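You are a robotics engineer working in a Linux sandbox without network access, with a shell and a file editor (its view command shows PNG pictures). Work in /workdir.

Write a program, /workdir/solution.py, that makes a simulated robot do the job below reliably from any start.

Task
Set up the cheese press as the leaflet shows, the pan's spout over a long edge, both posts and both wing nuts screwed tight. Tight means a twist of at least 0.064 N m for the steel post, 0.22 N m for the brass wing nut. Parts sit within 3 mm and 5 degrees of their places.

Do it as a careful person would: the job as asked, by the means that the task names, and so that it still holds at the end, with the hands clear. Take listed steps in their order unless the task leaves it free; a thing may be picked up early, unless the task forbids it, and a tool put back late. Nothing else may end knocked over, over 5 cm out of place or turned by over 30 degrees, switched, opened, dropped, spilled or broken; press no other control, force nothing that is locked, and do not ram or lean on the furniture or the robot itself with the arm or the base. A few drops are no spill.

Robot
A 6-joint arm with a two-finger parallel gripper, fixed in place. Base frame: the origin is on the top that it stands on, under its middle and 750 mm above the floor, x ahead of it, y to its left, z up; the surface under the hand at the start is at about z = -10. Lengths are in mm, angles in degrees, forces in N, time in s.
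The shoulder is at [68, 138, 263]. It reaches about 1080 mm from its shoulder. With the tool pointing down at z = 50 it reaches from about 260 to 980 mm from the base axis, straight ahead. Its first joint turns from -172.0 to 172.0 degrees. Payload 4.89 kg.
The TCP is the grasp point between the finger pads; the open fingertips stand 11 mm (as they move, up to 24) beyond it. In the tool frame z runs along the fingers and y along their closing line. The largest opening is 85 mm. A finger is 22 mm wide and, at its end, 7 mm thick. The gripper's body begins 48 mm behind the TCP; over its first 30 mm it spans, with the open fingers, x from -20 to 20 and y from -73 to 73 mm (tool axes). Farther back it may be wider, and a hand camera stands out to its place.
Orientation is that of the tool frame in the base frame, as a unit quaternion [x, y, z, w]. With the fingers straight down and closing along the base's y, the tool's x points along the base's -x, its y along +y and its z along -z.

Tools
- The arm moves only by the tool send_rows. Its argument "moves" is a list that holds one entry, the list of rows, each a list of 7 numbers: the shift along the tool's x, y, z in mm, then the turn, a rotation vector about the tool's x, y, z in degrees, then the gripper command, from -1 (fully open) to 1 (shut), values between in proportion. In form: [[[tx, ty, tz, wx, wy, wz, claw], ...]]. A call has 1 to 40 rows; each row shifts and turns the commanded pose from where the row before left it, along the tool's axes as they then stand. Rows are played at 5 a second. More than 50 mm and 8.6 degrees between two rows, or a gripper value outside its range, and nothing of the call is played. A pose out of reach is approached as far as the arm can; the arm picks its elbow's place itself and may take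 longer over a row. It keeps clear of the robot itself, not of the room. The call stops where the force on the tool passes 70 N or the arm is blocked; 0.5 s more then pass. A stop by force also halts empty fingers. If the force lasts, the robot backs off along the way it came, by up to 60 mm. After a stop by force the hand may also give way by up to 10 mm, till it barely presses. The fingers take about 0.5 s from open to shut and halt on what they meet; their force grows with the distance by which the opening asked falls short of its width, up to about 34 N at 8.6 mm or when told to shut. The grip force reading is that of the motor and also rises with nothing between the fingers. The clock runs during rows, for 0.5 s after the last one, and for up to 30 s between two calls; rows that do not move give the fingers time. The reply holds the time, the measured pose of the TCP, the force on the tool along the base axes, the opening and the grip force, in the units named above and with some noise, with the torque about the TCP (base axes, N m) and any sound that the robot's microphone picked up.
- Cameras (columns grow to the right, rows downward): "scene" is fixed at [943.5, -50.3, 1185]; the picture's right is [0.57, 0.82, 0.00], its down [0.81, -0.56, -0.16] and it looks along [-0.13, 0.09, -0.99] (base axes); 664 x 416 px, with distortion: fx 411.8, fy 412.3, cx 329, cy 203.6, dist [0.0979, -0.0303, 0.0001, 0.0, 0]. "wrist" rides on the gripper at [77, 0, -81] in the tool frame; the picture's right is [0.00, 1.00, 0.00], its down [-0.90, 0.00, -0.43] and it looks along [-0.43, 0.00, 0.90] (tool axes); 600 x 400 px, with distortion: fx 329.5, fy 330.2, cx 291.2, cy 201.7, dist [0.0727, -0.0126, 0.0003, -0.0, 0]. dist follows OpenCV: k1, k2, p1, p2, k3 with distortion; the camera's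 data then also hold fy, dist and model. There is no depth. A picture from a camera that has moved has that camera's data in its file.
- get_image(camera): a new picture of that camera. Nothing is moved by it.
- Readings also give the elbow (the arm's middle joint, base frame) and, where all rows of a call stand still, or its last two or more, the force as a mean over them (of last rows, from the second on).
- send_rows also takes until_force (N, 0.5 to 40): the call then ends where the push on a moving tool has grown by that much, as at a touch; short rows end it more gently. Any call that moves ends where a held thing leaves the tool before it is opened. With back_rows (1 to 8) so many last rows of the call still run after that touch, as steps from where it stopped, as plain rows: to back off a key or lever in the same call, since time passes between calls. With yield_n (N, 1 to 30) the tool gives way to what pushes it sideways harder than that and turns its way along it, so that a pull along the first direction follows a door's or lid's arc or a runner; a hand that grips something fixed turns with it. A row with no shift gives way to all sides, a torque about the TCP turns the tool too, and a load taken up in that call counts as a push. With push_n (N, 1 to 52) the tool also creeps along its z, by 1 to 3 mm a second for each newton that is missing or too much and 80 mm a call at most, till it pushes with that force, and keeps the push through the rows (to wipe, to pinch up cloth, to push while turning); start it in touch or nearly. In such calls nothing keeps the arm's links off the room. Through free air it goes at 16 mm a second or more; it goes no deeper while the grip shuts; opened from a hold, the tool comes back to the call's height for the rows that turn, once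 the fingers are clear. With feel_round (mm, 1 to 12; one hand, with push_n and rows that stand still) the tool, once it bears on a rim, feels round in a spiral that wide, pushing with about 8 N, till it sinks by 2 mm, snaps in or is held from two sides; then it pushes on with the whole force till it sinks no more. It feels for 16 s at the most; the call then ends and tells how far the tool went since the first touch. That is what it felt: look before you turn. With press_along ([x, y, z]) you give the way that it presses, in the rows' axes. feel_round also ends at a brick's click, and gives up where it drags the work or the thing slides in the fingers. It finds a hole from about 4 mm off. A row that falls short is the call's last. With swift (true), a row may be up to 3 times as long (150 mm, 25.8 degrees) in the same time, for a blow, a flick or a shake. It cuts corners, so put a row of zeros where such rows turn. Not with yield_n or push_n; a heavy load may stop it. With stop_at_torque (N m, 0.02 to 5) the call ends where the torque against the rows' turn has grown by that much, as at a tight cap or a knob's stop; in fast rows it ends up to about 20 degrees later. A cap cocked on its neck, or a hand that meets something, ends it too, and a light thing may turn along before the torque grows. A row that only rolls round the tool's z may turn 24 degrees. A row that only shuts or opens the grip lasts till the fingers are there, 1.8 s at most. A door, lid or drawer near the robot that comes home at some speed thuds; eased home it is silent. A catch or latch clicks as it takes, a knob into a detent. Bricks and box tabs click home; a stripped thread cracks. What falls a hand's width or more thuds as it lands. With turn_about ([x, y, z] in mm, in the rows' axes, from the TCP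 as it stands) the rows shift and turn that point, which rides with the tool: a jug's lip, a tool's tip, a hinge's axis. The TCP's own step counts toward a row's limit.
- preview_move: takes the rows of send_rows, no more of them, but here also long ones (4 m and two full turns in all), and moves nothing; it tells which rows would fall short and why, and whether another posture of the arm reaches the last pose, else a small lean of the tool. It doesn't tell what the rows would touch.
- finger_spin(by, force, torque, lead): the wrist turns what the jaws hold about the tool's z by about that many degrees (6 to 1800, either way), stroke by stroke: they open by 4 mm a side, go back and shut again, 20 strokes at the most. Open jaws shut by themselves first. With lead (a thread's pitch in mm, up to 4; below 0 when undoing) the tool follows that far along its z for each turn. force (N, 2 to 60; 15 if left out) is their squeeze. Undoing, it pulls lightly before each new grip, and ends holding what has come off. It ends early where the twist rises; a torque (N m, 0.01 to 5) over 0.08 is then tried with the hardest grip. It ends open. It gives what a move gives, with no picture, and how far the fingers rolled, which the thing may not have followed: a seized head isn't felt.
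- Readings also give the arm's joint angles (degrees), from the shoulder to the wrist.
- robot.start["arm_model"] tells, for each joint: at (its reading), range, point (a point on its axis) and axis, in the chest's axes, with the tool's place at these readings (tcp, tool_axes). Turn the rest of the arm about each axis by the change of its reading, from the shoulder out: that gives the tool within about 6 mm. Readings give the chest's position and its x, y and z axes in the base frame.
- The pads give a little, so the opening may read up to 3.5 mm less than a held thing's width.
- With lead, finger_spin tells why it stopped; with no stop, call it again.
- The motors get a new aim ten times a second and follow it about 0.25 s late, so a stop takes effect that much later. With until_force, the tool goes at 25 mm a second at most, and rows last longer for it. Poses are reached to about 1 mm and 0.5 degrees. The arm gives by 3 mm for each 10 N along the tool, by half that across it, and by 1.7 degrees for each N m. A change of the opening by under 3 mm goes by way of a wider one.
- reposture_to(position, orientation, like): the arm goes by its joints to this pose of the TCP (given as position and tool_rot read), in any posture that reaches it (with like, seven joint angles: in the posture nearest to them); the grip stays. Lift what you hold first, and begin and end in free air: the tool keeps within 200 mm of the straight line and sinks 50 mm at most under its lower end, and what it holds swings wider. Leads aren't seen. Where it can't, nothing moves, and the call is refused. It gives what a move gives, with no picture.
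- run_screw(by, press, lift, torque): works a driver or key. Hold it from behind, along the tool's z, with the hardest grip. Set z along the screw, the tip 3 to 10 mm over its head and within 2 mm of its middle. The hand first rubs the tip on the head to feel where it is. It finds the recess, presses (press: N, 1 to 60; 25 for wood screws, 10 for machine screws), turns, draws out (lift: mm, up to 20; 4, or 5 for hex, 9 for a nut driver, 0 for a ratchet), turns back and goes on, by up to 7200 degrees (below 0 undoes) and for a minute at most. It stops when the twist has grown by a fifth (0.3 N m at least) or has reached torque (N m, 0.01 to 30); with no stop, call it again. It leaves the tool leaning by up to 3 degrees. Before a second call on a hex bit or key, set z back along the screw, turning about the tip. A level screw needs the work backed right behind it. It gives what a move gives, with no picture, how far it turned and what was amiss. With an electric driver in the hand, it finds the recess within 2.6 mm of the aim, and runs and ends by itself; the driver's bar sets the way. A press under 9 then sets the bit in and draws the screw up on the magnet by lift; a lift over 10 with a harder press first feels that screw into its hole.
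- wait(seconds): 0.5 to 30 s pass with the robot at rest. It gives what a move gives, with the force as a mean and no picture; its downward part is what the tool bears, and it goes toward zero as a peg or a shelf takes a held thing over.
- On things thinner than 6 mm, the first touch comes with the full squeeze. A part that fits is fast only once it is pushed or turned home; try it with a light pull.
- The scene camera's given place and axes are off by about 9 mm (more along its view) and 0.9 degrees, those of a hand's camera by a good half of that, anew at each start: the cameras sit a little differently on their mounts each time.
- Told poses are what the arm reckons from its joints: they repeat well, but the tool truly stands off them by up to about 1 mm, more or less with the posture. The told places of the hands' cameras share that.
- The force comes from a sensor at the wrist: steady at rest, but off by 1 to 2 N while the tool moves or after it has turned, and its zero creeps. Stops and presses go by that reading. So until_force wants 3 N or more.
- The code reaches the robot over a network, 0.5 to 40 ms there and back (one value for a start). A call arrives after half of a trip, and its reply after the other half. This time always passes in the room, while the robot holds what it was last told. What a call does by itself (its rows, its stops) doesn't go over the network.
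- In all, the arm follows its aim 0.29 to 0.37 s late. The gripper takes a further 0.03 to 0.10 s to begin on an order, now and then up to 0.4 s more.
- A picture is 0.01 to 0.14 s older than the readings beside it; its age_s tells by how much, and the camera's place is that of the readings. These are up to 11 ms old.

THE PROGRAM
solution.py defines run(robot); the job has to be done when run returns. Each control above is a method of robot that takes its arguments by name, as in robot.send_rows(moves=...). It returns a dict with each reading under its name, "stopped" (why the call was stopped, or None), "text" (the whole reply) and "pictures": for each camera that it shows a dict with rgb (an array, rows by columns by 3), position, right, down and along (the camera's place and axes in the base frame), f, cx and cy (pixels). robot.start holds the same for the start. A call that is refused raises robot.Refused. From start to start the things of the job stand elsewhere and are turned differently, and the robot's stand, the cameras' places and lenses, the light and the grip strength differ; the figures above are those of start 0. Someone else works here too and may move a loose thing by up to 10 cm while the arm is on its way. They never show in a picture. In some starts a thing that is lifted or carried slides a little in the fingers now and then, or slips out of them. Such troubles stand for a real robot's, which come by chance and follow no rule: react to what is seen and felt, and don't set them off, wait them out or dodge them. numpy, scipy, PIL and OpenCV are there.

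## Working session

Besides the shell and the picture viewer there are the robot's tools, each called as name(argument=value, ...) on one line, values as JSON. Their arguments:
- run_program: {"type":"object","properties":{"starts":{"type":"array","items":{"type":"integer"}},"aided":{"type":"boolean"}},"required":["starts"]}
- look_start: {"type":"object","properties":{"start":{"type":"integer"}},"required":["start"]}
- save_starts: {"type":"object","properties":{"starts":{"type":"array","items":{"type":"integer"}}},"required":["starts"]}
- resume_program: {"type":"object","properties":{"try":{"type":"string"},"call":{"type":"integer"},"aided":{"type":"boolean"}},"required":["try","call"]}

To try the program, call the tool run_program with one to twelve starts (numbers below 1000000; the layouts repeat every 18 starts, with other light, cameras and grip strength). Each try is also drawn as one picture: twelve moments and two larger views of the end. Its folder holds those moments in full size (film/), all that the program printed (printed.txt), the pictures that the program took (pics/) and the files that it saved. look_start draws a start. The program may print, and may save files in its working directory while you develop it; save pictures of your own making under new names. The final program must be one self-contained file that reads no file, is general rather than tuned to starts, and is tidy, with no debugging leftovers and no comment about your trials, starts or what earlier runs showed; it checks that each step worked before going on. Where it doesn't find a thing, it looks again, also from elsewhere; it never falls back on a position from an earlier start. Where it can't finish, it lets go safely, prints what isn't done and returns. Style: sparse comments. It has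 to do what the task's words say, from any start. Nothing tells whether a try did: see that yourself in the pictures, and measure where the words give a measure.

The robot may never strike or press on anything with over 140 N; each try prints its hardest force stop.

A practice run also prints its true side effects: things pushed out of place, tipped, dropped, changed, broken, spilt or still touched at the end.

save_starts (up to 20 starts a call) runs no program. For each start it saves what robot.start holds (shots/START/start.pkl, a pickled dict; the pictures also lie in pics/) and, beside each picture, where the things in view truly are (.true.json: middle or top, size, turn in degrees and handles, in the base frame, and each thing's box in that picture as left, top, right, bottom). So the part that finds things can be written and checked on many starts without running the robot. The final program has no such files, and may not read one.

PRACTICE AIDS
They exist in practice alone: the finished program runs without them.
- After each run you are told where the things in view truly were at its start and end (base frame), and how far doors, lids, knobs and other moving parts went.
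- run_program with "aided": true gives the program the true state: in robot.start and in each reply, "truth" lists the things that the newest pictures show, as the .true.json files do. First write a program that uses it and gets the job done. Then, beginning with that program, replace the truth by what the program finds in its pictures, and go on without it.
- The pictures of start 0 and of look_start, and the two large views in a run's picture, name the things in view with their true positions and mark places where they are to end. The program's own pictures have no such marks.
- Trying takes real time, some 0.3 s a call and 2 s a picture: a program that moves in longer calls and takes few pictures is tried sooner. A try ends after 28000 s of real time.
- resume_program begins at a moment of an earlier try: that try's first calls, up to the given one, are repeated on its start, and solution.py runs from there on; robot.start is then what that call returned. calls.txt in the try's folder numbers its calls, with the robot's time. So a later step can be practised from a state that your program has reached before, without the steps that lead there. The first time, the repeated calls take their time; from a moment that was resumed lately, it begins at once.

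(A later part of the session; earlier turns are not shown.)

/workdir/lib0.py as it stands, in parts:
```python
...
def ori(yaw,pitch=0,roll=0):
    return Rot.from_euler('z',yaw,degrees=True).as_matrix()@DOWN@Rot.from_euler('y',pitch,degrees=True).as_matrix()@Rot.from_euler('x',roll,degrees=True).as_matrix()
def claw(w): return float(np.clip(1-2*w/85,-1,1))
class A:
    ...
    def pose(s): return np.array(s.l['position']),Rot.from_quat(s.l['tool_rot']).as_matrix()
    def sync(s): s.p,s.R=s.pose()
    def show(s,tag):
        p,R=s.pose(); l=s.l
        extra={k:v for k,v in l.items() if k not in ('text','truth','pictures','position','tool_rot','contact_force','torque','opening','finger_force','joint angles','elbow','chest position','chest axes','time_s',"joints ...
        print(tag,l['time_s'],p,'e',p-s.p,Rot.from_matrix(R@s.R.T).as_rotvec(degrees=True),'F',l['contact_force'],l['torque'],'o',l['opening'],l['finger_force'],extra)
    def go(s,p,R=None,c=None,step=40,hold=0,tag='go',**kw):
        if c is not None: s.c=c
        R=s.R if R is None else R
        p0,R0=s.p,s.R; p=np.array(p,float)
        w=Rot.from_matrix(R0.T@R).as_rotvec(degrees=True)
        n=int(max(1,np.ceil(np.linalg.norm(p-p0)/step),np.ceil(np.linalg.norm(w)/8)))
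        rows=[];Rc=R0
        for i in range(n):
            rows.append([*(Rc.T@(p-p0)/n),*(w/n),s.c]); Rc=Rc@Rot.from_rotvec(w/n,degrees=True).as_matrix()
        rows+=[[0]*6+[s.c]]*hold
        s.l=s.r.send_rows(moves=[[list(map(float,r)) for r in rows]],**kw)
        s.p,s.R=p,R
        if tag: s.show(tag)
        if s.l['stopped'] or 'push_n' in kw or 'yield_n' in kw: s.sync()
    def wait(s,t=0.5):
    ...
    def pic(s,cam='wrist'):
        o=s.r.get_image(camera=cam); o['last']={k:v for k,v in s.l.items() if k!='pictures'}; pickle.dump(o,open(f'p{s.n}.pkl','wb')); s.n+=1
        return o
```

View /workdir/v/a.png

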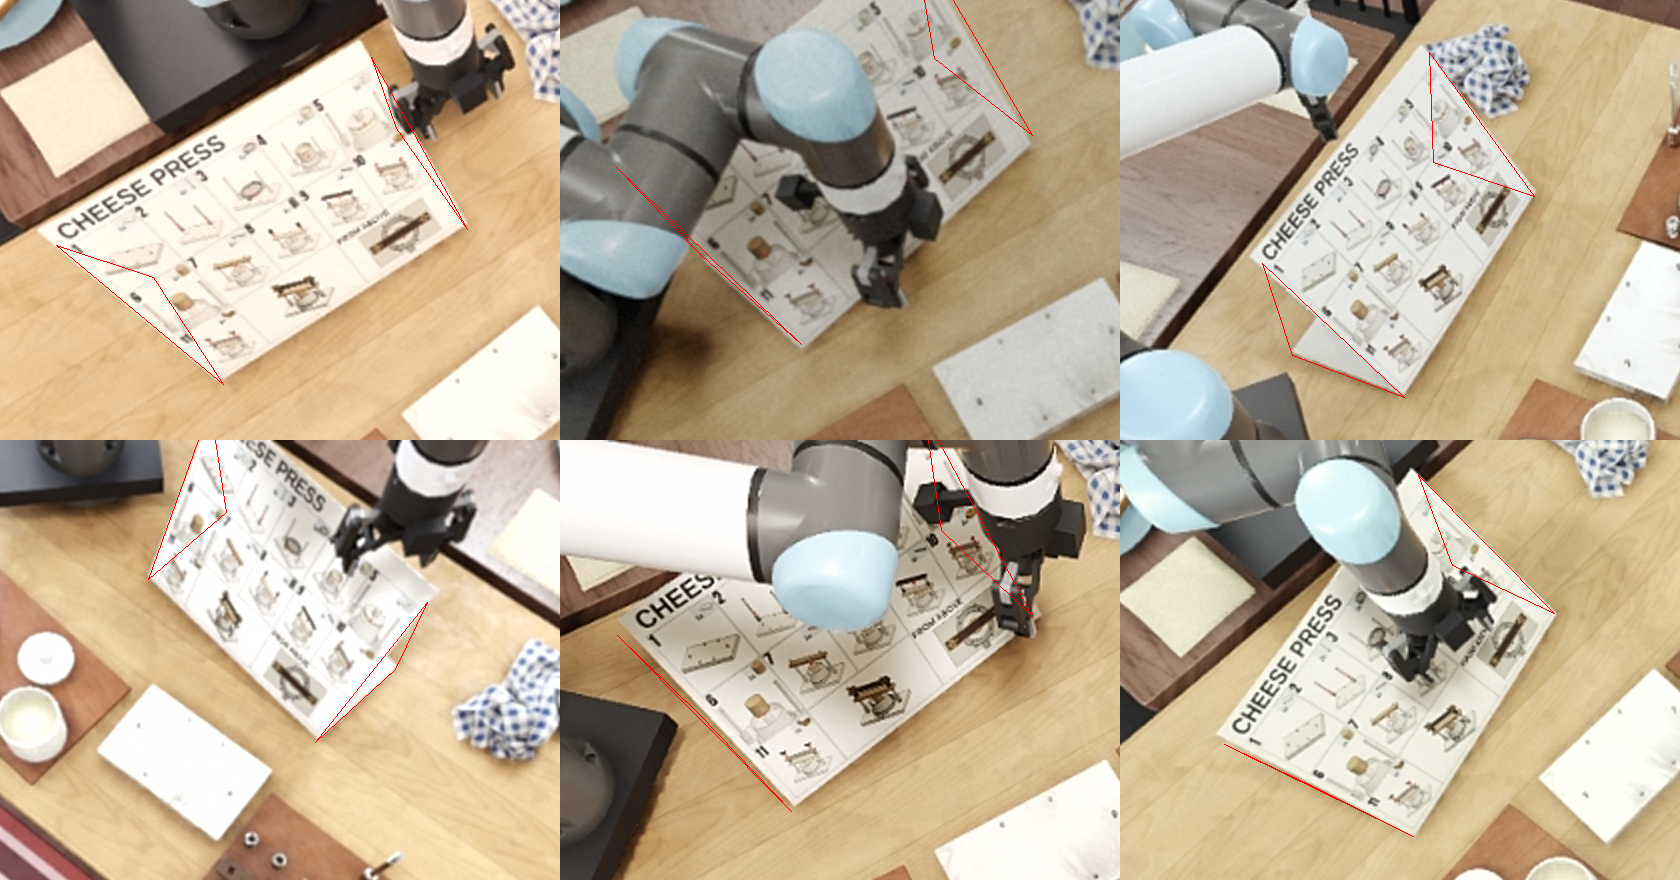

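```bash
cd /workdir; sed -i "s/if s.l\['stopped'\] or 'push_n'/if s.l['stopped'] or 'out of reach' in s.l['text'] or 'push_n'/" lib0.py
cat lib0.py > solution.py; cat >> solution.py <<'EOF'
def run(robot):
    a=A(robot)
    def rep(t):
        l=a.l;print(t,l['position'],l['joint angles'][:4],l['stopped'],[k for k in l if 'leant' in k or 'reach' in k or 'touch' in k or 'sound' in k])
    a.go([520,0,300],ori(-10),tag='');rep('')
    for az in (-10,-20,-30,-40,-50):
        t=np.radians(az);a.go([60+420*np.cos(t),420*np.sin(t),200],ori(az),step=15,tag='');rep(az)
    a.go([620,0,250],ori(0),step=20,tag='');rep('')
    a.go([800,120,200],ori(-140,20),step=20,tag='');rep('')
    for p,pi in (([918,185,100],20),([960,250,100],25),([989,344,70],28),([1010,302,70],30),([1024,302,60],30)):
        a.go(p,ori(-150,pi),step=10,tag='');rep('')
EOF
```

```text
(no output)
```

run_program(starts=[1], aided=true)

```text
start 1: the program ran to its end; ended at 31 s after 13 calls; force stops 0; side effects: cheese press leaflet is still touched; picture: runs/005_start1/film.png
truly, at the start (base frame, mm): marble press bed middle [622.0, 94.0, 19.0], turned 42.0 degrees; drip pan middle [348.0, -269.0, 18.0], turned 45.0 degrees; cheese mold middle [522.0, -117.0, 43.0], turned 45.0 degrees; follower disc middle [389.0, -100.0, 25.0], turned 45.0 degrees; pusher block middle [462.0, -211.0, 31.0], turned 45.0 degrees; maple press bar middle [918.0, 185.0, 24.0], turned 45.0 degrees; coil spring middle [760.0, 201.0, 24.0], turned 45.0 degrees; coil spring middle [799.0, 240.0, 24.0], turned 45.0 degrees; walnut yoke middle [873.0, 230.0, 22.0], turned 45.0 degrees; brass washer middle [1032.0, 302.0, 18.0], turned 45.0 degrees; brass washer middle [989.0, 344.0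, 18.0], turned 45.0 degrees; steel post middle [840.0, 376.0, 101.0], turned 45.0 degrees; brass wing nut middle [849.0, 290.0, 19.0], turned 45.0 degrees; steel post middle [897.0, 433.0, 101.0], turned 45.0 degrees; brass wing nut middle [909.0, 350.0, 19.0], turned 45.0 degrees; cheese press leaflet middle [329.0, 294.0, 133.0], turned 59.0 degrees
truly, at the end (base frame, mm): marble press bed middle [622.0, 94.0, 19.0], turned 42.0 degrees; drip pan middle [348.0, -269.0, 18.0], turned 45.0 degrees; cheese mold middle [522.0, -117.0, 43.0], turned 45.0 degrees; follower disc middle [389.0, -100.0, 25.0], turned 45.0 degrees; pusher block middle [462.0, -211.0, 31.0], turned 45.0 degrees; maple press bar middle [918.0, 185.0, 24.0], turned 45.0 degrees; walnut yoke middle [873.0, 230.0, 22.0], turned 45.0 degrees; brass washer middle [1032.0, 302.0, 18.0], turned 45.0 degrees; brass washer middle [989.0, 344.0, 18.0], turned 45.0 degrees; steel post middle [840.0, 376.0, 101.0], turned 45.0 degrees; steel post middle [897.0, 433.0, 101.0], turned 45.0 degrees; press parts board middle [875.0, 277.0, 10.0], turned 45.0 degrees
 [519.8, 0.0, 300.0] [-17.2, -3.4, 0.0, 115.2] None []
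-10 [473.1, -72.6, 200.1] [-28.8, -1.2, 0.0, 130.0] None []
-20 [454.2, -144.1, 200.1] [-38.8, -1.1, 0.0, 129.9] None []
-30 [423.7, -210.1, 199.9] [-48.6, -1.0, 0.0, 129.8] None []
-40 [381.3, -269.8, 199.8] [-58.7, -1.1, 0.0, 130.0] None []
-50 [329.8, -321.6, 199.8] [-68.7, -1.1, 0.0, 130.0] None []
 [620.3, 0.4, 250.5] [-13.8, 13.4, 0.0, 104.6] None []
 [799.8, 120.2, 200.3] [-5.6, 34.3, 0.0, 88.2] None []
 [917.8, 185.3, 100.9] [0.7, 56.5, 0.0, 64.1] None []
 [959.6, 250.5, 100.6] [4.5, 63.4, 0.0, 52.6] None []
 [988.9, 344.6, 70.1] [10.3, 75.1, 0.0, 34.7] None []
 [1009.4, 302.3, 70.5] [7.1, 75.7, 0.0, 34.3] None []
 [1024.5, 302.0, 64.3] [7.0, 79.9, 0.0, 26.5] None ['the upper arm leant on something, up to 39 N']
```

```bash
cd /workdir
cat lib0.py > solution.py; cat >> solution.py <<'EOF'
def fk(m,q):
    p=np.array(m['tcp'],float);R=np.array(m['tool_axes'],float).T
    for i in (6,5,4,3,1,0):
        r=Rot.from_rotvec(np.array(m['axis'][i])*(q[i]-m['at'][i]),degrees=True).as_matrix()
        p=r@(p-m['point'][i])+m['point'][i];R=r@R
    return p+[0,0,263],Rot.from_matrix(R).as_matrix()
def run(robot):
    a=A(robot);m=robot.start['arm_model']
    a.go([a.p[0],a.p[1],350],tag='')
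    a.go([620,0,350],ori(0),tag='')
    def Q(j1,j2): return [j1,j2,0,10,j2+10+30,90,0]
    for j1 in (3,7,11):
        a.go(*fk(m,Q(j1,68)),tag='');out=''
        for j2 in np.arange(74,88.1,1):
            a.go(*fk(m,Q(j1,j2)),step=4,tag='');l=a.l
            k=[k for k in l if 'leant' in k]
            out+=f" {j2:.0f}:{l['joint angles'][1]}/{l['position'][2]-fk(m,Q(j1,j2))[0][2]:.1f}"+(k[0][-5:] if k else '')
            if k or l['stopped']: break
        print(j1,out[-80:])
        a.go(*fk(m,Q(j1,68)),tag='')
EOF
```

```text
(no output)
```

run_program(starts=[1,17,12], aided=true)

```text
start 1: the program ran to its end; ended at 33 s after 13 calls; force stops 0; side effects: none; picture: runs/006_start1/film.png
truly, at the start (base frame, mm): marble press bed middle [622.0, 94.0, 19.0], turned 42.0 degrees; drip pan middle [348.0, -269.0, 18.0], turned 45.0 degrees; cheese mold middle [522.0, -117.0, 43.0], turned 45.0 degrees; follower disc middle [389.0, -100.0, 25.0], turned 45.0 degrees; pusher block middle [462.0, -211.0, 31.0], turned 45.0 degrees; maple press bar middle [918.0, 185.0, 24.0], turned 45.0 degrees; coil spring middle [760.0, 201.0, 24.0], turned 45.0 degrees; coil spring middle [799.0, 240.0, 24.0], turned 45.0 degrees; walnut yoke middle [873.0, 230.0, 22.0], turned 45.0 degrees; brass washer middle [1032.0, 302.0, 18.0], turned 45.0 degrees; brass washer middle [989.0, 344.0, 18.0], turned 45.0 degrees; steel post middle [840.0, 376.0, 101.0], turned 45.0 degrees; brass wing nut middle [849.0, 290.0, 19.0], turned 45.0 degrees; steel post middle [897.0, 433.0, 101.0], turned 45.0 degrees; brass wing nut middle [909.0, 350.0, 19.0], turned 45.0 degrees; cheese press leaflet middle [329.0, 294.0, 133.0], turned 59.0 degrees
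truly, at the end (base frame, mm): marble press bed middle [622.0, 94.0, 19.0], turned 42.0 degrees; drip pan middle [348.0, -269.0, 18.0], turned 45.0 degrees; cheese mold middle [522.0, -117.0, 43.0], turned 45.0 degrees; follower disc middle [389.0, -100.0, 25.0], turned 45.0 degrees; pusher block middle [462.0, -211.0, 31.0], turned 45.0 degrees; maple press bar middle [918.0, 185.0, 24.0], turned 45.0 degrees; coil spring middle [760.0, 201.0, 24.0], turned 45.0 degrees; coil spring middle [799.0, 240.0, 24.0], turned 45.0 degrees; walnut yoke middle [873.0, 230.0, 22.0], turned 45.0 degrees; brass washer middle [1032.0, 302.0, 18.0], turned 45.0 degrees; brass washer middle [989.0, 344.0, 18.0], turned 45.0 degrees; steel post middle [840.0, 376.0, 101.0], turned 45.0 degrees; brass wing nut middle [849.0, 290.0, 19.0], turned 45.0 degrees; steel post middle [897.0, 433.0, 101.0], turned 45.0 degrees; brass wing nut middle [909.0, 350.0, 19.0], turned 45.0 degrees; press parts board middle [875.0, 277.0, 10.0], turned 45.0 degrees
3  74:73.2/3.4 42 N
7  74:72.6/1.5 11 N
11  74:71.9/0.1 75:73.0/0.0 76:73.8/0.1o 8 N

start 17: the program ran to its end; ended at 28 s after 12 calls; force stops 0; side effects: none; picture: runs/006_start17/film.png
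truly, at the start (base frame, mm): marble press bed middle [632.0, 85.0, 19.0], turned 43.0 degrees; drip pan middle [342.0, -276.0, 18.0], turned 42.0 degrees; cheese mold middle [523.0, -134.0, 43.0], turned 42.0 degrees; follower disc middle [392.0, -110.0, 25.0], turned 42.0 degrees; pusher block middle [459.0, -224.0, 31.0], turned 42.0 degrees; maple press bar middle [918.0, 185.0, 24.0], turned 45.0 degrees; coil spring middle [760.0, 202.0, 24.0], turned 45.0 degrees; coil spring middle [799.0, 240.0, 24.0], turned 45.0 degrees; walnut yoke middle [873.0, 231.0, 22.0], turned 45.0 degrees; brass washer middle [1032.0, 302.0, 18.0], turned 45.0 degrees; brass washer middle [989.0, 344.0, 18.0], turned 45.0 degrees; steel post middle [840.0, 376.0, 101.0], turned 45.0 degrees; brass wing nut middle [849.0, 290.0, 19.0], turned 45.0 degrees; steel post middle [897.0, 433.0, 101.0], turned 45.0 degrees; brass wing nut middle [909.0, 350.0, 19.0], turned 45.0 degrees; cheese press leaflet middle [332.0, 305.0, 133.0], turned 56.0 degrees
truly, at the end (base frame, mm): marble press bed middle [632.0, 85.0, 19.0], turned 43.0 degrees; drip pan middle [342.0, -276.0, 18.0], turned 42.0 degrees; cheese mold middle [523.0, -134.0, 43.0], turned 42.0 degrees; follower disc middle [392.0, -110.0, 25.0], turned 42.0 degrees; pusher block middle [459.0, -224.0, 31.0], turned 42.0 degrees; maple press bar middle [918.0, 185.0, 24.0], turned 45.0 degrees; coil spring middle [760.0, 202.0, 24.0], turned 45.0 degrees; coil spring middle [799.0, 240.0, 24.0], turned 45.0 degrees; walnut yoke middle [873.0, 231.0, 22.0], turned 45.0 degrees; brass washer middle [1032.0, 302.0, 18.0], turned 45.0 degrees; brass washer middle [989.0, 344.0, 18.0], turned 45.0 degrees; brass wing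 nut middle [849.0, 290.0, 19.0], turned 45.0 degrees; steel post middle [897.0, 433.0, 101.0], turned 45.0 degrees; brass wing nut middle [909.0, 350.0, 19.0], turned 45.0 degrees; press parts board middle [875.0, 277.0, 10.0], turned 45.0 degrees
3  74:72.7/1.1 16 N
7  74:72.4/0.6 11 N
11  74:72.0/-0.0 75:72.8/1.0o 8 N

start 12: the program ran to its end; ended at 67 s after 38 calls; force stops 0; side effects: none; picture: runs/006_start12/film.png
truly, at the start (base frame, mm): marble press bed middle [611.0, 106.0, 19.0], turned 48.0 degrees; drip pan middle [366.0, -287.0, 18.0], turned 49.0 degrees; cheese mold middle [529.0, -123.0, 43.0], turned 49.0 degrees; follower disc middle [396.0, -115.0, 25.0], turned 49.0 degrees; pusher block middle [476.0, -221.0, 31.0], turned 49.0 degrees; maple press bar middle [918.0, 185.0, 24.0], turned 45.0 degrees; coil spring middle [760.0, 202.0, 24.0], turned 45.0 degrees; coil spring middle [799.0, 240.0, 24.0], turned 45.0 degrees; walnut yoke middle [873.0, 231.0, 22.0], turned 45.0 degrees; brass washer middle [1032.0, 302.0, 18.0], turned 45.0 degrees; brass washer middle [989.0, 344.0, 18.0], turned 45.0 degrees; steel post middle [840.0, 376.0, 101.0], turned 45.0 degrees; brass wing nut middle [849.0, 290.0, 19.0], turned 45.0 degrees; steel post middle [897.0, 433.0, 101.0], turned 45.0 degrees; brass wing nut middle [909.0, 350.0, 19.0], turned 45.0 degrees; curd board middle [410.0, -182.0, 4.0], turned 49.0 degrees
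truly, at the end (base frame, mm): marble press bed middle [611.0, 106.0, 19.0], turned 48.0 degrees; drip pan middle [366.0, -287.0, 18.0], turned 49.0 degrees; cheese mold middle [529.0, -123.0, 43.0], turned 49.0 degrees; follower disc middle [396.0, -115.0, 25.0], turned 49.0 degrees; pusher block middle [476.0, -221.0, 31.0], turned 49.0 degrees; maple press bar middle [918.0, 185.0, 24.0], turned 45.0 degrees; coil spring middle [760.0, 202.0, 24.0], turned 45.0 degrees; walnut yoke middle [873.0, 231.0, 22.0], turned 45.0 degrees; brass washer middle [1032.0, 302.0, 18.0], turned 45.0 degrees; brass washer middle [989.0, 344.0, 18.0], turned 45.0 degrees; steel post middle [897.0, 433.0, 101.0], turned 45.0 degrees; brass wing nut middle [909.0, 350.0, 19.0], turned 45.0 degrees; press parts board middle [875.0, 277.0, 10.0], turned 45.0 degrees
3 81.3/0.1 83:82.6/0.5 84:83.7/0.2 85:84.5/0.6 86:85.4/0.9 87:86.6/0.4 88:87.9/0.5
7 0.7 77:75.9/0.6 78:77.1/0.3 79:77.9/0.5 80:79.2/0.4 81:80.3/1.2 82:81.2/0.9 10 N
11  74:72.2/0.7 75:73.1/0.2 76:74.3/0.6 77:75.3/0.7 78:76.4/0.5 79:77.6/0.0o 5 N
```

```bash
cd /workdir; cat lib0.py > solution.py; cat >> solution.py <<'EOF'
def run(robot):
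    a=A(robot)
    def leaf():
        T=[t for t in a.pic('scene')['truth']+a.pic()['truth'] if 'leaflet' in t['name']]
        print(T[:1]);return T[0] if T else None
    t=leaf();y=t['yaw'];c=np.array(t['centre']);c[2]=0
    def grip(c,y,depth):
        v=np.array([np.sin(np.radians(y)),-np.cos(np.radians(y)),0])
        z=v*.5+[0,0,-.866];ty=v*.866+[0,0,.5];ty=-ty
        R=np.array([np.cross(ty,z),ty,z]).T
        return c-56*v+[0,0,265]+z*depth,Rot.from_matrix(R).as_matrix()
    a.go([a.p[0],a.p[1],350],tag='')
    a.go(*grip(c,y,-90));a.pic()
    a.go(*grip(c,y,10),c=claw(50),step=10);a.pic()
    a.go(a.p,c=claw(15),hold=2);a.go(a.p,c=1,hold=4);leaf()
    for k in range(3):a.go(a.p+[0,0,3],hold=3)
    leaf()
    for k in range(1,4):
        p,R=grip(c+np.array([0,38,0])*k/3,y-22*k/3,10);a.go(p+[0,0,9],R,step=4,tag='')
    leaf()
    a.go(a.p-[0,0,9],step=3,hold=3);a.go(a.p,c=claw(50));a.go(a.p-a.R[:,2]*90,step=15);leaf()
EOF
```

```text
(no output)
```

run_program(starts=[1], aided=true)

```text
start 1: the program ran to its end; ended at 25 s after 26 calls; force stops 0; side effects: none; picture: runs/007_start1/film.png
truly, at the start (base frame, mm): marble press bed middle [622.0, 94.0, 19.0], turned 42.0 degrees; drip pan middle [348.0, -269.0, 18.0], turned 45.0 degrees; cheese mold middle [522.0, -117.0, 43.0], turned 45.0 degrees; follower disc middle [389.0, -100.0, 25.0], turned 45.0 degrees; pusher block middle [462.0, -211.0, 31.0], turned 45.0 degrees; maple press bar middle [918.0, 185.0, 24.0], turned 45.0 degrees; coil spring middle [760.0, 201.0, 24.0], turned 45.0 degrees; coil spring middle [799.0, 240.0, 24.0], turned 45.0 degrees; walnut yoke middle [873.0, 230.0, 22.0], turned 45.0 degrees; brass washer middle [1032.0, 302.0,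 18.0], turned 45.0 degrees; brass washer middle [989.0, 344.0, 18.0], turned 45.0 degrees; steel post middle [840.0, 376.0, 101.0], turned 45.0 degrees; brass wing nut middle [849.0, 290.0, 19.0], turned 45.0 degrees; steel post middle [897.0, 433.0, 101.0], turned 45.0 degrees; brass wing nut middle [909.0, 350.0, 19.0], turned 45.0 degrees; cheese press leaflet middle [329.0, 294.0, 133.0], turned 59.0 degrees
truly, at the end (base frame, mm): marble press bed middle [622.0, 94.0, 19.0], turned 42.0 degrees; drip pan middle [348.0, -269.0, 18.0], turned 45.0 degrees; cheese mold middle [522.0, -117.0, 43.0], turned 45.0 degrees; follower disc middle [389.0, -100.0, 25.0], turned 45.0 degrees; pusher block middle [462.0, -211.0, 31.0], turned 45.0 degrees; maple press bar middle [918.0, 185.0, 24.0], turned 45.0 degrees; coil spring middle [760.0, 201.0, 24.0], turned 45.0 degrees; coil spring middle [799.0, 240.0, 24.0], turned 45.0 degrees; walnut yoke middle [873.0, 230.0, 22.0], turned 45.0 degrees; brass washer middle [1032.0, 302.0, 18.0], turned 45.0 degrees; brass washer middle [989.0, 344.0, 18.0], turned 45.0 degrees; steel post middle [840.0, 376.0, 101.0], turned 45.0 degrees; brass wing nut middle [849.0, 290.0, 19.0], turned 45.0 degrees; steel post middle [897.0, 433.0, 101.0], turned 45.0 degrees; brass wing nut middle [909.0, 350.0, 19.0], turned 45.0 degrees; cheese press leaflet middle [328.0, 333.0, 133.0], turned 37.0 degrees
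[{'name': 'cheese press leaflet', 'centre': [329.0, 294.0, 133.0], 'size': [420.0, 193.0, 265.0], 'yaw': 59.0, 'tilt': 0, 'foot_top_z': [0.0, 265.0]}]
go 4.0 [241.6 345.6 342.4] e [-0.83 -0.42 -0.54] [-0.12 -0.51  0.18] F [-1.7, -1.2, -0.2] [0.18, -0.35, 0.07] o 85.2 0.0 {}
go 6.7 [285.5 320.  256. ] e [ 0.22 -0.27 -0.34] [-0.19  0.12  0.12] F [-1.9, -0.4, 0.1] [0.08, -0.35, 0.04] o 50.0 0.0 {}
go 8.2 [285.5 320.  256. ] e [ 0.22 -0.27 -0.34] [-0.19  0.12  0.12] F [-2.1, -1.0, -0.1] [0.16, -0.39, 0.09] o 15.2 0.1 {'mean force': [-2.09, -0.68, -0.03]}
go 10.0 [285.4 320.1 256.3] e [ 0.12 -0.17 -0.04] [-0.17  0.1   0.02] F [-1.8, -0.5, 0.1] [0.25, -0.36, 0.11] o 2.8 37.1 {'mean force': [-2.26, -0.66, 0.49]}
[{'name': 'cheese press leaflet', 'centre': [328.0, 294.0, 133.0], 'size': [420.0, 193.0, 265.0], 'yaw': 59.0, 'tilt': 0, 'foot_top_z': [0.0, 265.0]}]
go 11.5 [285.3 319.6 258.3] e [ 0.02 -0.67 -1.04] [0.1  0.13 0.02] F [-1.9, -0.7, -3.0] [0.21, -0.24, 0.06] o 2.8 37.7 {'mean force': [-2.09, -0.52, -2.79]}
go 13.0 [285.5 319.6 261.9] e [ 0.22 -0.67 -0.44] [0.1  0.13 0.02] F [-2.1, -0.5, -3.0] [0.16, -0.27, 0.05] o 2.8 37.4 {'mean force': [-2.02, -0.56, -2.94]}
go 14.4 [285.3 319.9 265.3] e [ 0.02 -0.37 -0.04] [0.1  0.13 0.02] F [-2.0, -0.3, -3.0] [0.15, -0.27, 0.03] o 2.8 37.5 {'mean force': [-1.81, -0.58, -3.13]}
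[{'name': 'cheese press leaflet', 'centre': [328.0, 295.0, 141.0], 'size': [420.0, 193.0, 265.0], 'yaw': 59.0, 'tilt': 0, 'foot_top_z': [7.0, 275.0]}]
[{'name': 'cheese press leaflet', 'centre': [328.0, 334.0, 141.0], 'size': [420.0, 193.0, 265.0], 'yaw': 37.0, 'tilt': 0, 'foot_top_z': [7.0, 275.0]}]
go 21.4 [298.1 373.  256.2] e [-0.21  0.27 -0.14] [-0.08 -0.05  0.32] F [-1.6, 0.1, -1.6] [0.09, -0.19, 0.03] o 2.8 37.0 {'mean force': [-1.75, -0.1, -1.4]}
go 22.6 [298.3 373.  256.3] e [-0.01  0.27 -0.04] [-0.06 -0.02 -0.06] F [-1.6, -0.6, -0.2] [0.08, -0.28, 0.07] o 50.5 0.1 {'mean force': [-1.58, -0.32, -0.33]}
go 24.7 [270.3 409.  334.7] e [-0.93  0.33  0.42] [-0.02 -0.12 -0.03] F [-1.2, -0.9, 0.0] [0.14, -0.24, 0.05] o 50.5 0.1 {}
[{'name': 'cheese press leaflet', 'centre': [328.0, 333.0, 133.0], 'size': [420.0, 193.0, 265.0], 'yaw': 37.0, 'tilt': 0, 'foot_top_z': [0.0, 265.0]}]
```

```bash
cd /workdir
cat lib0.py > solution.py; cat >> solution.py <<'EOF'
def run(robot):
    a=A(robot)
    def tr(k):
        T=[t for t in a.pic()['truth'] if any(q in t['name'] for q in k.split())]
        print('   T',[(t['centre'],t['yaw'],t['tilt'],t['foot_top_z']) for t in T]);return T
    def call(name,**kw):
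        a.l=getattr(robot,name)(**kw);a.show(name);a.sync()
    for k,(src,dst) in enumerate((([678,310],[701.7,51.6]),([678,390],[718.3+2,-137.6+1]))):
        a.go([a.p[0],a.p[1],300],tag='')
        a.go([*src,240],ori(0),c=claw(30),tag='');a.pic()
        a.go([*src,173],step=15,tag='');a.go(a.p,c=claw(14),tag='');a.go(a.p,c=1,hold=3)
        a.go([*src,215],step=6,hold=3);tr('post')
        a.go([*src,250],step=10,tag='')
        a.go([*dst,250],step=25,tag='');a.go([*dst,208],step=10,hold=3);tr('post bed')
        a.go([*dst,188],step=1,until_force=3);tr('post')
        a.go(a.p,hold=2,push_n=8,feel_round=4);tr('post')
        if k==0:
            for i in range(3):
                call('finger_spin',by=1080,force=20,torque=0.1,lead=1.25);tr('post bed')
        else:
            a.go(a.p,ori(140),push_n=4)
            for y in (70,0,-70,-140):
                a.go(a.p,ori(y),push_n=4,stop_at_torque=.1,hold=2)
            tr('post')
            for i in range(2):
                call('finger_spin',by=1800,force=20,torque=0.08,lead=1.5);tr('post bed')
        a.go(a.p,c=claw(30));a.go(a.p+[0,0,60]);tr('post')
EOF
```

```text
(no output)
```

run_program(starts=[0], aided=true)

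```text
start 0: the program ran to its end; ended at 221 s after 54 calls; force stops 0; side effects: none; picture: runs/008_start0/film.png
truly, at the start (base frame, mm): marble press bed middle [710.0, -43.0, 9.0], turned 95.0 degrees; drip pan middle [821.0, -488.0, 8.0], turned 95.0 degrees; cheese mold middle [813.0, -257.0, 33.0], turned 95.0 degrees; follower disc middle [716.0, -349.0, 15.0], turned 95.0 degrees; pusher block middle [848.0, -363.0, 21.0], turned 95.0 degrees; maple press bar middle [868.0, 230.0, 14.0], turned 90.0 degrees; coil spring middle [745.0, 130.0, 14.0], turned 90.0 degrees; coil spring middle [745.0, 185.0, 14.0], turned 90.0 degrees; walnut yoke middle [804.0, 230.0, 12.0], turned 90.0 degrees; brass washer middle [866.0, 393.0, 8.0], turned 90.0 degrees; brass washer middle [806.0, 393.0, 8.0], turned 90.0 degrees; steel post middle [678.0, 310.0, 91.0], turned 90.0 degrees; brass wing nut middle [745.0, 255.0, 9.0], turned 90.0 degrees; steel post middle [678.0, 390.0, 91.0], turned 90.0 degrees; brass wing nut middle [745.0, 340.0, 9.0], turned 90.0 degrees; cheese press leaflet middle [361.0, -150.0, 123.0], turned 90.0 degrees
truly, at the end (base frame, mm): marble press bed middle [706.0, -53.0, 9.0], turned 97.0 degrees; drip pan middle [821.0, -488.0, 8.0], turned 95.0 degrees; cheese mold middle [813.0, -257.0, 33.0], turned 95.0 degrees; follower disc middle [716.0, -349.0, 15.0], turned 95.0 degrees; pusher block middle [848.0, -363.0, 21.0], turned 95.0 degrees; maple press bar middle [868.0, 230.0, 14.0], turned 90.0 degrees; coil spring middle [745.0, 130.0, 14.0], turned 90.0 degrees; coil spring middle [745.0, 185.0, 14.0], turned 90.0 degrees; walnut yoke middle [804.0, 230.0, 12.0], turned 90.0 degrees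; brass washer middle [866.0, 393.0, 8.0], turned 90.0 degrees; brass washer middle [806.0, 393.0, 8.0], turned 90.0 degrees; steel post middle [695.0, 41.0, 108.0], turned 92.0 degrees; brass wing nut middle [745.0, 255.0, 9.0], turned 90.0 degrees; steel post middle [721.0, -158.0, 108.0], turned -100.0 degrees; brass wing nut middle [745.0, 340.0, 9.0], turned 90.0 degrees; curd board middle [775.0, -383.0, -6.0], turned 95.0 degrees
 lies on the row's line, as far along as the tool got"}
   T [([695.0, 41.0, 108.0], 92.0, 0, [15.0, 200.0]), ([725.0, -137.0, 108.0], 76.0, 3, [15.0, 201.0])]
go 183.1 [ 721.5 -136.7  192.7] e [ 1.6 -0.6 -1. ] [ 0.11 -0.34  0.  ] F [-0.2, 0.6, 7.3] [0.08, 0.05, -0.02] o 9.2 33.9 {'mean force': [-0.06, 0.16, 5.93], 'the tool went since the first touch': [1.3, -0.5, -0.6]}
   T [([695.0, 41.0, 108.0], 92.0, 0, [15.0, 200.0]), ([726.0, -137.0, 108.0], 75.0, 3, [15.0, 201.0])]
go 187.3 [ 720.5 -136.4  192.8] e [-1.   0.3  0.1] [0.33 0.24 0.38] F [-0.7, -1.7, 1.9] [0.23, -0.11, 0.02] o 9.2 33.7 {}
go 190.2 [ 720.5 -136.   192.6] e [ 0.   0.4 -0.2] [-0.4  -0.42 -0.11] F [0.4, -1.3, 2.3] [0.07, -0.13, 0.01] o 9.2 33.4 {'mean force': [0.26, -1.26, 2.21]}
go 193.0 [ 720.8 -136.   192.6] e [0.3 0.  0. ] [ 0.    0.23 -0.23] F [-0.1, 0.0, 3.0] [-0.01, 0.0, 0.0] o 9.2 33.7 {'mean force': [0.13, -0.16, 2.73]}
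go 195.8 [ 721.8 -136.9  192.5] e [ 1.  -0.9 -0.1] [ 0.42 -1.   -0.21] F [3.8, 1.9, 1.6] [-0.01, -0.63, 0.01] o 9.5 33.5 {'mean force': [3.73, 1.63, 1.72]}
go 199.4 [ 722.4 -138.7  192.2] e [ 0.6 -1.8 -0.3] [-1.62 -0.59  0.24] F [4.6, -3.1, 1.9] [-1.09, -0.8, 0.02] o 11.2 33.7 {'mean force': [4.99, -2.85, 1.24]}
   T [([695.0, 41.0, 108.0], 92.0, 0, [15.0, 200.0]), ([725.0, -148.0, 108.0], -67.0, 7, [15.0, 201.0])]
finger_spin 216.8 [ 722.3 -138.3  188.2] e [-0.1  0.4 -4. ] [  1.49   3.11 149.85] F [-0.1, -0.1, 0.5] [0.01, -0.01, 0.0] o 0.0 27.2 {'stopped': 'the grip shut on nothing', 'mean force': [-0.16, -0.19, 0.59], 'fingers rolled': 30.0, 'strokes': 1}
   T [([706.0, -53.0, 9.0], 97.0, 0, [-10.0, 28.0]), ([695.0, 41.0, 108.0], 92.0, 0, [15.0, 200.0]), ([722.0, -162.0, 108.0], -100.0, 0, [15.0, 200.0])]
finger_spin 218.9 [ 722.3 -138.3  188.2] e [0. 0. 0.] [0. 0. 0.] F [-0.3, -0.5, 0.5] [0.07, -0.04, 0.0] o 0.0 27.2 {'stopped': 'the jaws are shut, and hold nothing', 'mean force': [-0.2, -0.24, 0.61], 'fingers rolled': 0.0, 'strokes': 0}
   T [([706.0, -53.0, 9.0], 97.0, 0, [-10.0, 28.0]), ([695.0, 41.0, 108.0], 92.0, 0, [15.0, 200.0]), ([722.0, -162.0, 108.0], -100.0, 0, [15.0, 200.0])]
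go 220.0 [ 722.3 -138.2  188.2] e [0.  0.1 0. ] [0. 0. 0.] F [-0.2, -0.4, 0.1] [0.06, -0.03, -0.01] o 29.9 0.0 {'mean force': [-0.26, -0.39, 0.5]}
go 221.0 [ 722.  -138.1  248.6] e [-0.3  0.2  0.4] [ 0.01 -0.11  0.  ] F [-0.4, -0.5, -0.1] [0.07, -0.06, -0.03] o 29.9 0.1 {}
   T [([695.0, 41.0, 108.0], 92.0, 0, [15.0, 200.0]), ([721.0, -158.0, 108.0], -100.0, 2, [15.0, 201.0])]
```

```bash
cd /workdir; head -c 5200 runs/008_start0/printed.txt
```

```text
go 7.5 [677.9 310.  172.8] e [-0.1  0.  -0.2] [ 0.11 -0.11  0.  ] F [0.0, 0.1, 0.0] [0.03, 0.01, 0.0] o 9.5 33.5 {'mean force': [0.11, 0.2, 0.15]}
go 10.1 [677.4 309.8 215.2] e [-0.6 -0.2  0.2] [ 0.   -0.11  0.  ] F [0.4, -0.4, -2.0] [0.06, 0.04, -0.02] o 9.5 34.3 {'mean force': [0.34, -0.42, -1.83]}
   T [([678.0, 310.0, 133.0], 90.0, 0, [40.0, 225.0]), ([678.0, 390.0, 91.0], 90.0, 0, [-2.0, 183.0])]
go 16.6 [702.1  51.3 208. ] e [ 0.4 -0.3  0. ] [ 0.   -0.11  0.  ] F [0.3, 0.0, -1.6] [-0.01, 0.04, 0.01] o 9.5 34.1 {'mean force': [0.32, -0.07, -1.87]}
   T [([710.0, -43.0, 9.0], 95.0, 0, [-10.0, 28.0]), ([702.0, 51.0, 126.0], 90.0, 0, [33.0, 218.0]), ([678.0, 390.0, 91.0], 90.0, 0, [-2.0, 183.0])]
go 20.1 [702.3  51.8 195. ] e [0.6 0.2 7. ] [ 0.   -0.11  0.  ] F [0.2, 0.3, -2.6] [0.02, 0.02, -0.01] o 9.5 34.1 {'stopped': "stopped in row 15: the force on the tool changed by as much as was asked; the commanded pose now lies on the row's line, as far along as the tool got", 'stopped in row 15': "the force on the tool changed by as much as was asked; the commanded pose now lies on the row's line, as far along as the tool got"}
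   T [([702.0, 51.0, 113.0], 90.0, 0, [20.0, 205.0]), ([678.0, 390.0, 91.0], 90.0, 0, [-2.0, 183.0])]
go 25.7 [701.8  52.  195. ] e [-0.5  0.2  0. ] [ 0.34 -0.34  0.11] F [0.3, 1.0, -0.1] [-0.02, 0.01, -0.02] o 9.5 33.8 {'stopped': 'stopped in row 3: it sank and bears again, or is held from two sides; the commanded pose is now the measured one', 'mean force': [-1.81, 0.12, 6.27], 'the tool went since the first touch': [-0.8, 0.1, -0.1], 'stopped in row 3': 'it sank and bears again, or is held from two sides; the commanded pose is now the measured one'}
   T [([702.0, 52.0, 113.0], 90.0, 0, [20.0, 205.0]), ([678.0, 390.0, 91.0], 90.0, 0, [-2.0, 183.0])]
finger_spin 86.7 [701.3  51.9 189.9] e [-0.5 -0.1 -5.1] [   0.88    0.43 -159.96] F [0.2, 1.3, -3.9] [-0.18, 0.03, -0.05] o 15.6 0.1 {'mean force': [0.47, 1.6, -4.01], 'fingers rolled': 1060.0, 'strokes': 7}
   T [([710.0, -43.0, 9.0], 95.0, 0, [-10.0, 28.0]), ([702.0, 52.0, 109.0], 112.0, 0, [16.0, 202.0]), ([678.0, 390.0, 91.0], 90.0, 0, [-2.0, 183.0])]
finger_spin 129.3 [702.   52.  188.4] e [ 0.7  0.1 -1.5] [ -0.91   0.23 145.6 ] F [-0.3, 0.4, -0.6] [-0.05, -0.04, -0.01] o 16.3 0.2 {'stopped': 'the twist at the wrist rose to the torque asked for', 'mean force': [-0.35, 0.37, -0.49], 'fingers rolled': 384.0, 'strokes': 5}
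   T [([710.0, -43.0, 9.0], 95.0, 0, [-10.0, 28.0]), ([702.0, 52.0, 108.0], 90.0, 0, [15.0, 200.0]), ([678.0, 390.0, 91.0], 90.0, 0, [-2.0, 183.0])]
finger_spin 140.4 [701.9  51.9 188.3] e [-0.1 -0.1 -0.1] [ 0.01 -0.   -2.55] F [0.2, 0.2, -0.2] [-0.03, 0.03, -0.02] o 15.6 0.1 {'stopped': 'the twist at the wrist rose to the torque asked for', 'mean force': [0.16, 0.28, -0.03], 'fingers rolled': 1.0, 'strokes': 2}
   T [([710.0, -43.0, 9.0], 95.0, 0, [-10.0, 28.0]), ([702.0, 52.0, 108.0], 90.0, 0, [15.0, 200.0]), ([678.0, 390.0, 91.0], 90.0, 0, [-2.0, 183.0])]
go 141.4 [701.9  51.9 188.3] e [0. 0. 0.] [0. 0. 0.] F [0.3, 0.4, -0.1] [-0.04, 0.05, -0.01] o 29.6 0.1 {'mean force': [0.2, 0.26, -0.17]}
go 142.4 [701.3  51.9 248.3] e [-0.6  0.   0. ] [0. 0. 0.] F [-0.1, 0.2, -0.6] [-0.03, -0.01, -0.03] o 29.6 0.1 {}
   T [([702.0, 52.0, 108.0], 90.0, 0, [15.0, 200.0]), ([678.0, 390.0, 91.0], 90.0, 0, [-2.0, 183.0])]
go 150.3 [678.  390.1 173.3] e [0.  0.1 0.3] [ 0.11  0.23 -0.23] F [-0.3, 0.1, 0.1] [0.02, 0.0, -0.01] o 9.5 34.0 {'mean force': [-0.22, 0.06, 0.22]}
go 152.9 [678.1 389.6 215.3] e [ 0.1 -0.4  0.3] [ 0.11  0.23 -0.23] F [-0.2, -0.1, -1.9] [0.01, 0.0, -0.02] o 9.5 33.9 {'mean force': [-0.16, -0.1, -1.73]}
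   T [([702.0, 52.0, 108.0], 90.0, 0, [15.0, 200.0]), ([678.0, 389.0, 133.0], 90.0, 0, [40.0, 225.0])]
go 161.6 [ 719.7 -136.3  208.5] e [-0.6  0.3  0.5] [-0.23  0.   -0.11] F [0.2, 0.4, -1.5] [-0.04, 0.04, -0.01] o 9.2 34.1 {'mean force': [0.03, 0.3, -1.69]}
   T [([706.0, -53.0, 9.0], 97.0, 0, [-10.0, 28.0]), ([695.0, 41.0, 108.0], 92.0, 0, [15.0, 200.0]), ([724.0, -137.0, 123.0], 76.0, 4, [30.0, 216.0])]
go 165.8 [ 719.9 -136.1  193.7] e [-0.4  0.5  5.7] [-0.23  0.11 -0.23] F [0.1, 0.0, -2.1] [0.0, 0.04, 0.0] o 9.2 33.2 {'stopped': "stopped in row 18: the force on the tool changed by as much as was asked; the commanded pose now lies on the row's line, as far along as the tool got", 'stopped in row 18': "the force on the tool changed by as much as was asked; the commanded pose now lies on the row's line, as far along as the tool got"}
   T [([695.0, 41.0, 108.0], 92.0, 0, [15.0, 200.0]), ([725.0, -137.0, 108.0], 76.0, 3, [15.0, 201.0])]
go 183.1 [ 721.5 -136.7  192.7] e [ 1.6 -0.6 -1. ] [ 0.11 -0.34  0.  ] F [-0.2, 0.6, 7.3] [0.08, 0.05, -0.02] o 9.2 33.9 {'mean force': [-0.06, 0.16, 5.93], 'the tool went since the first touch': [1.3, -0.5, -0.6]}
   T [([695.0, 41.0, 108.0], 92.0, 0, [15.0, 200.0]), ([726.0, -137.0, 108.0], 75.0, 3, [15.0, 201.0])]
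go 187.3 [ 720.5 -136.4  192.8] e [-1.   0.3  0.1] [0.33 0.24 0.38] F [-0.7, -1.7, 1.9] [0.23, -0.11, 0.02] o 9.2 33.7 {}
go 190.2 [ 720.5 -136.   192.6] e [ 0.   0.4 -0.2] [-0.4  -0.42 -0.11] F [0.4, -1.3, 2.3] [0.07, -0.13, 0.01] o 9.2 33.4 {'mean force': [0.26, 
```

```bash
cd /workdir
python3 - <<'EOF'
s=open('lib0.py').read()
s=s.replace("""and v is not None}
""","""and v is not None and not k.startswith('stopped in')}
        extra=' '.join(f'{k[:22]}={str(v)[:44]}' for k,v in extra.items())
""").replace("'e',p-s.p,Rot.from_matrix(R@s.R.T).as_rotvec(degrees=True),","'e',p-s.p,")
open('lib0.py','w').write(s)
EOF
cat lib0.py > solution.py; cat >> solution.py <<'EOF'
def run(robot):
    a=A(robot)
    def tr(k):
        T=[t for t in a.pic()['truth']+a.pic('scene')['truth'] if any(q in t['name'] for q in k.split()) and abs(t['centre'][1]+43)<130]
        print('   T',*{f"{t['name'].split()[-1]} {t['centre'][:2]} y{t['yaw']} t{t['tilt']} {t['foot_top_z']}" for t in T});return T
    def call(name,**kw):
        a.l=getattr(robot,name)(**kw);a.show(name);a.sync()
    def unroll():
        j=a.l['joint angles'];y=j[0]-j[6];a.go(a.p,ori(y/2),tag='');a.go(a.p,ori(0),tag='')
    def pp(name,src,y0,w,dst,y1,hi,down,f=3):
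        print('==',name)
        a.go([a.p[0],a.p[1],270],tag='');unroll()
        a.go([min(src[0],790),src[1],260],ori(y0),c=claw(w),tag='')
        a.go([*src[:2],src[2]+60],tag='');a.pic()
        a.go(src,step=10,tag='',hold=1);a.go(a.p,c=claw(w-14),tag='');a.go(a.p,c=1,hold=3,tag='grip')
        a.go(a.p+[0,0,50],step=8,hold=3,tag='lift');a.pic()
        a.go([min(src[0],760)-(30 if name=='post' else 0),src[1]*.9,hi],step=20,tag='')
        a.go([*dst[:2],hi],ori(y1),step=25,tag='');a.go(dst,step=12,hold=3,tag='over')
        a.go(2*a.p-a.pose()[0],hold=2,tag='trim');tr(name)
        a.go(a.p-[0,0,down],step=max(1,down/39),until_force=f,tag='down');tr(name)
    u=np.array([-.0872,.9962]);v=np.array([.9962,.0872]);c=np.array([710,-43])
    for k,src in enumerate(([678,390],[678,310])):
        pp('post',[*src,173],0,30,[*(c+u*95*(2*k-1)),208],0,390,20)
        call('finger_spin',by=1800,force=20,torque=0.1,lead=1.25)
        if k:
            for t in (.15,.25,.5): call('finger_spin',by=90,force=20,torque=t,lead=1.25)
        tr('post bed');a.go(a.p,c=claw(30),tag='')
    pp('pan',[*(np.array([821,-488])-v*75),28],95,20,[*(c-v*63.5),60],95,240,20);a.go(a.p,c=claw(14),tag='');tr('pan')
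    pp('mold',[*(np.array([813,-257])-v*48.5),77],95,20,[*(c-v*48.5),120],95,300,30);a.go(a.p,c=claw(14),tag='');tr('mold')
    pp('follower',[716,-349,38],95,45,[*c,135],95,260,60);a.go(a.p,c=claw(36),tag='');tr('follower')
    pp('pusher',[848,-363,42],0,70,[*c,160],95,260,60);a.go(a.p,c=claw(60),tag='');tr('pusher')
    pp('maple',[868,230,30],90,54,[*c,230],95,240,100);a.go(a.p,c=claw(54),tag='');tr('maple')
    for k,y in enumerate((130,185)):
        pp('spring',[745,y,34],0,40,[*(c+u*95*(2*k-1)),241],5,250,80);a.go(a.p,c=claw(34),tag='');tr('spring')
    pp('yoke',[804,230,28],90,48,[*c,228],95,240,50);a.go(a.p,c=claw(54),tag='');tr('yoke')
    for k,x in enumerate((806,866)):
        pp('washer',[x,393,25],90,44,[*(c+u*95*(2*k-1)),225],5,240,40);a.go(a.p,c=claw(40),tag='');tr('washer')
    for k,y in enumerate((255,340)):
        pp('nut',[745,y,24],90,40,[*(c+u*95*(2*k-1)),231],5,240,30)
        a.go(a.p,hold=2,push_n=8,feel_round=3);tr('nut')
        for y in (-80,-160): a.go(a.p,ori(y),push_n=4,stop_at_torque=.15,hold=2)
        a.go(a.p,c=claw(60),tag='');tr('nut')
EOF
```

```text
(no output)
```

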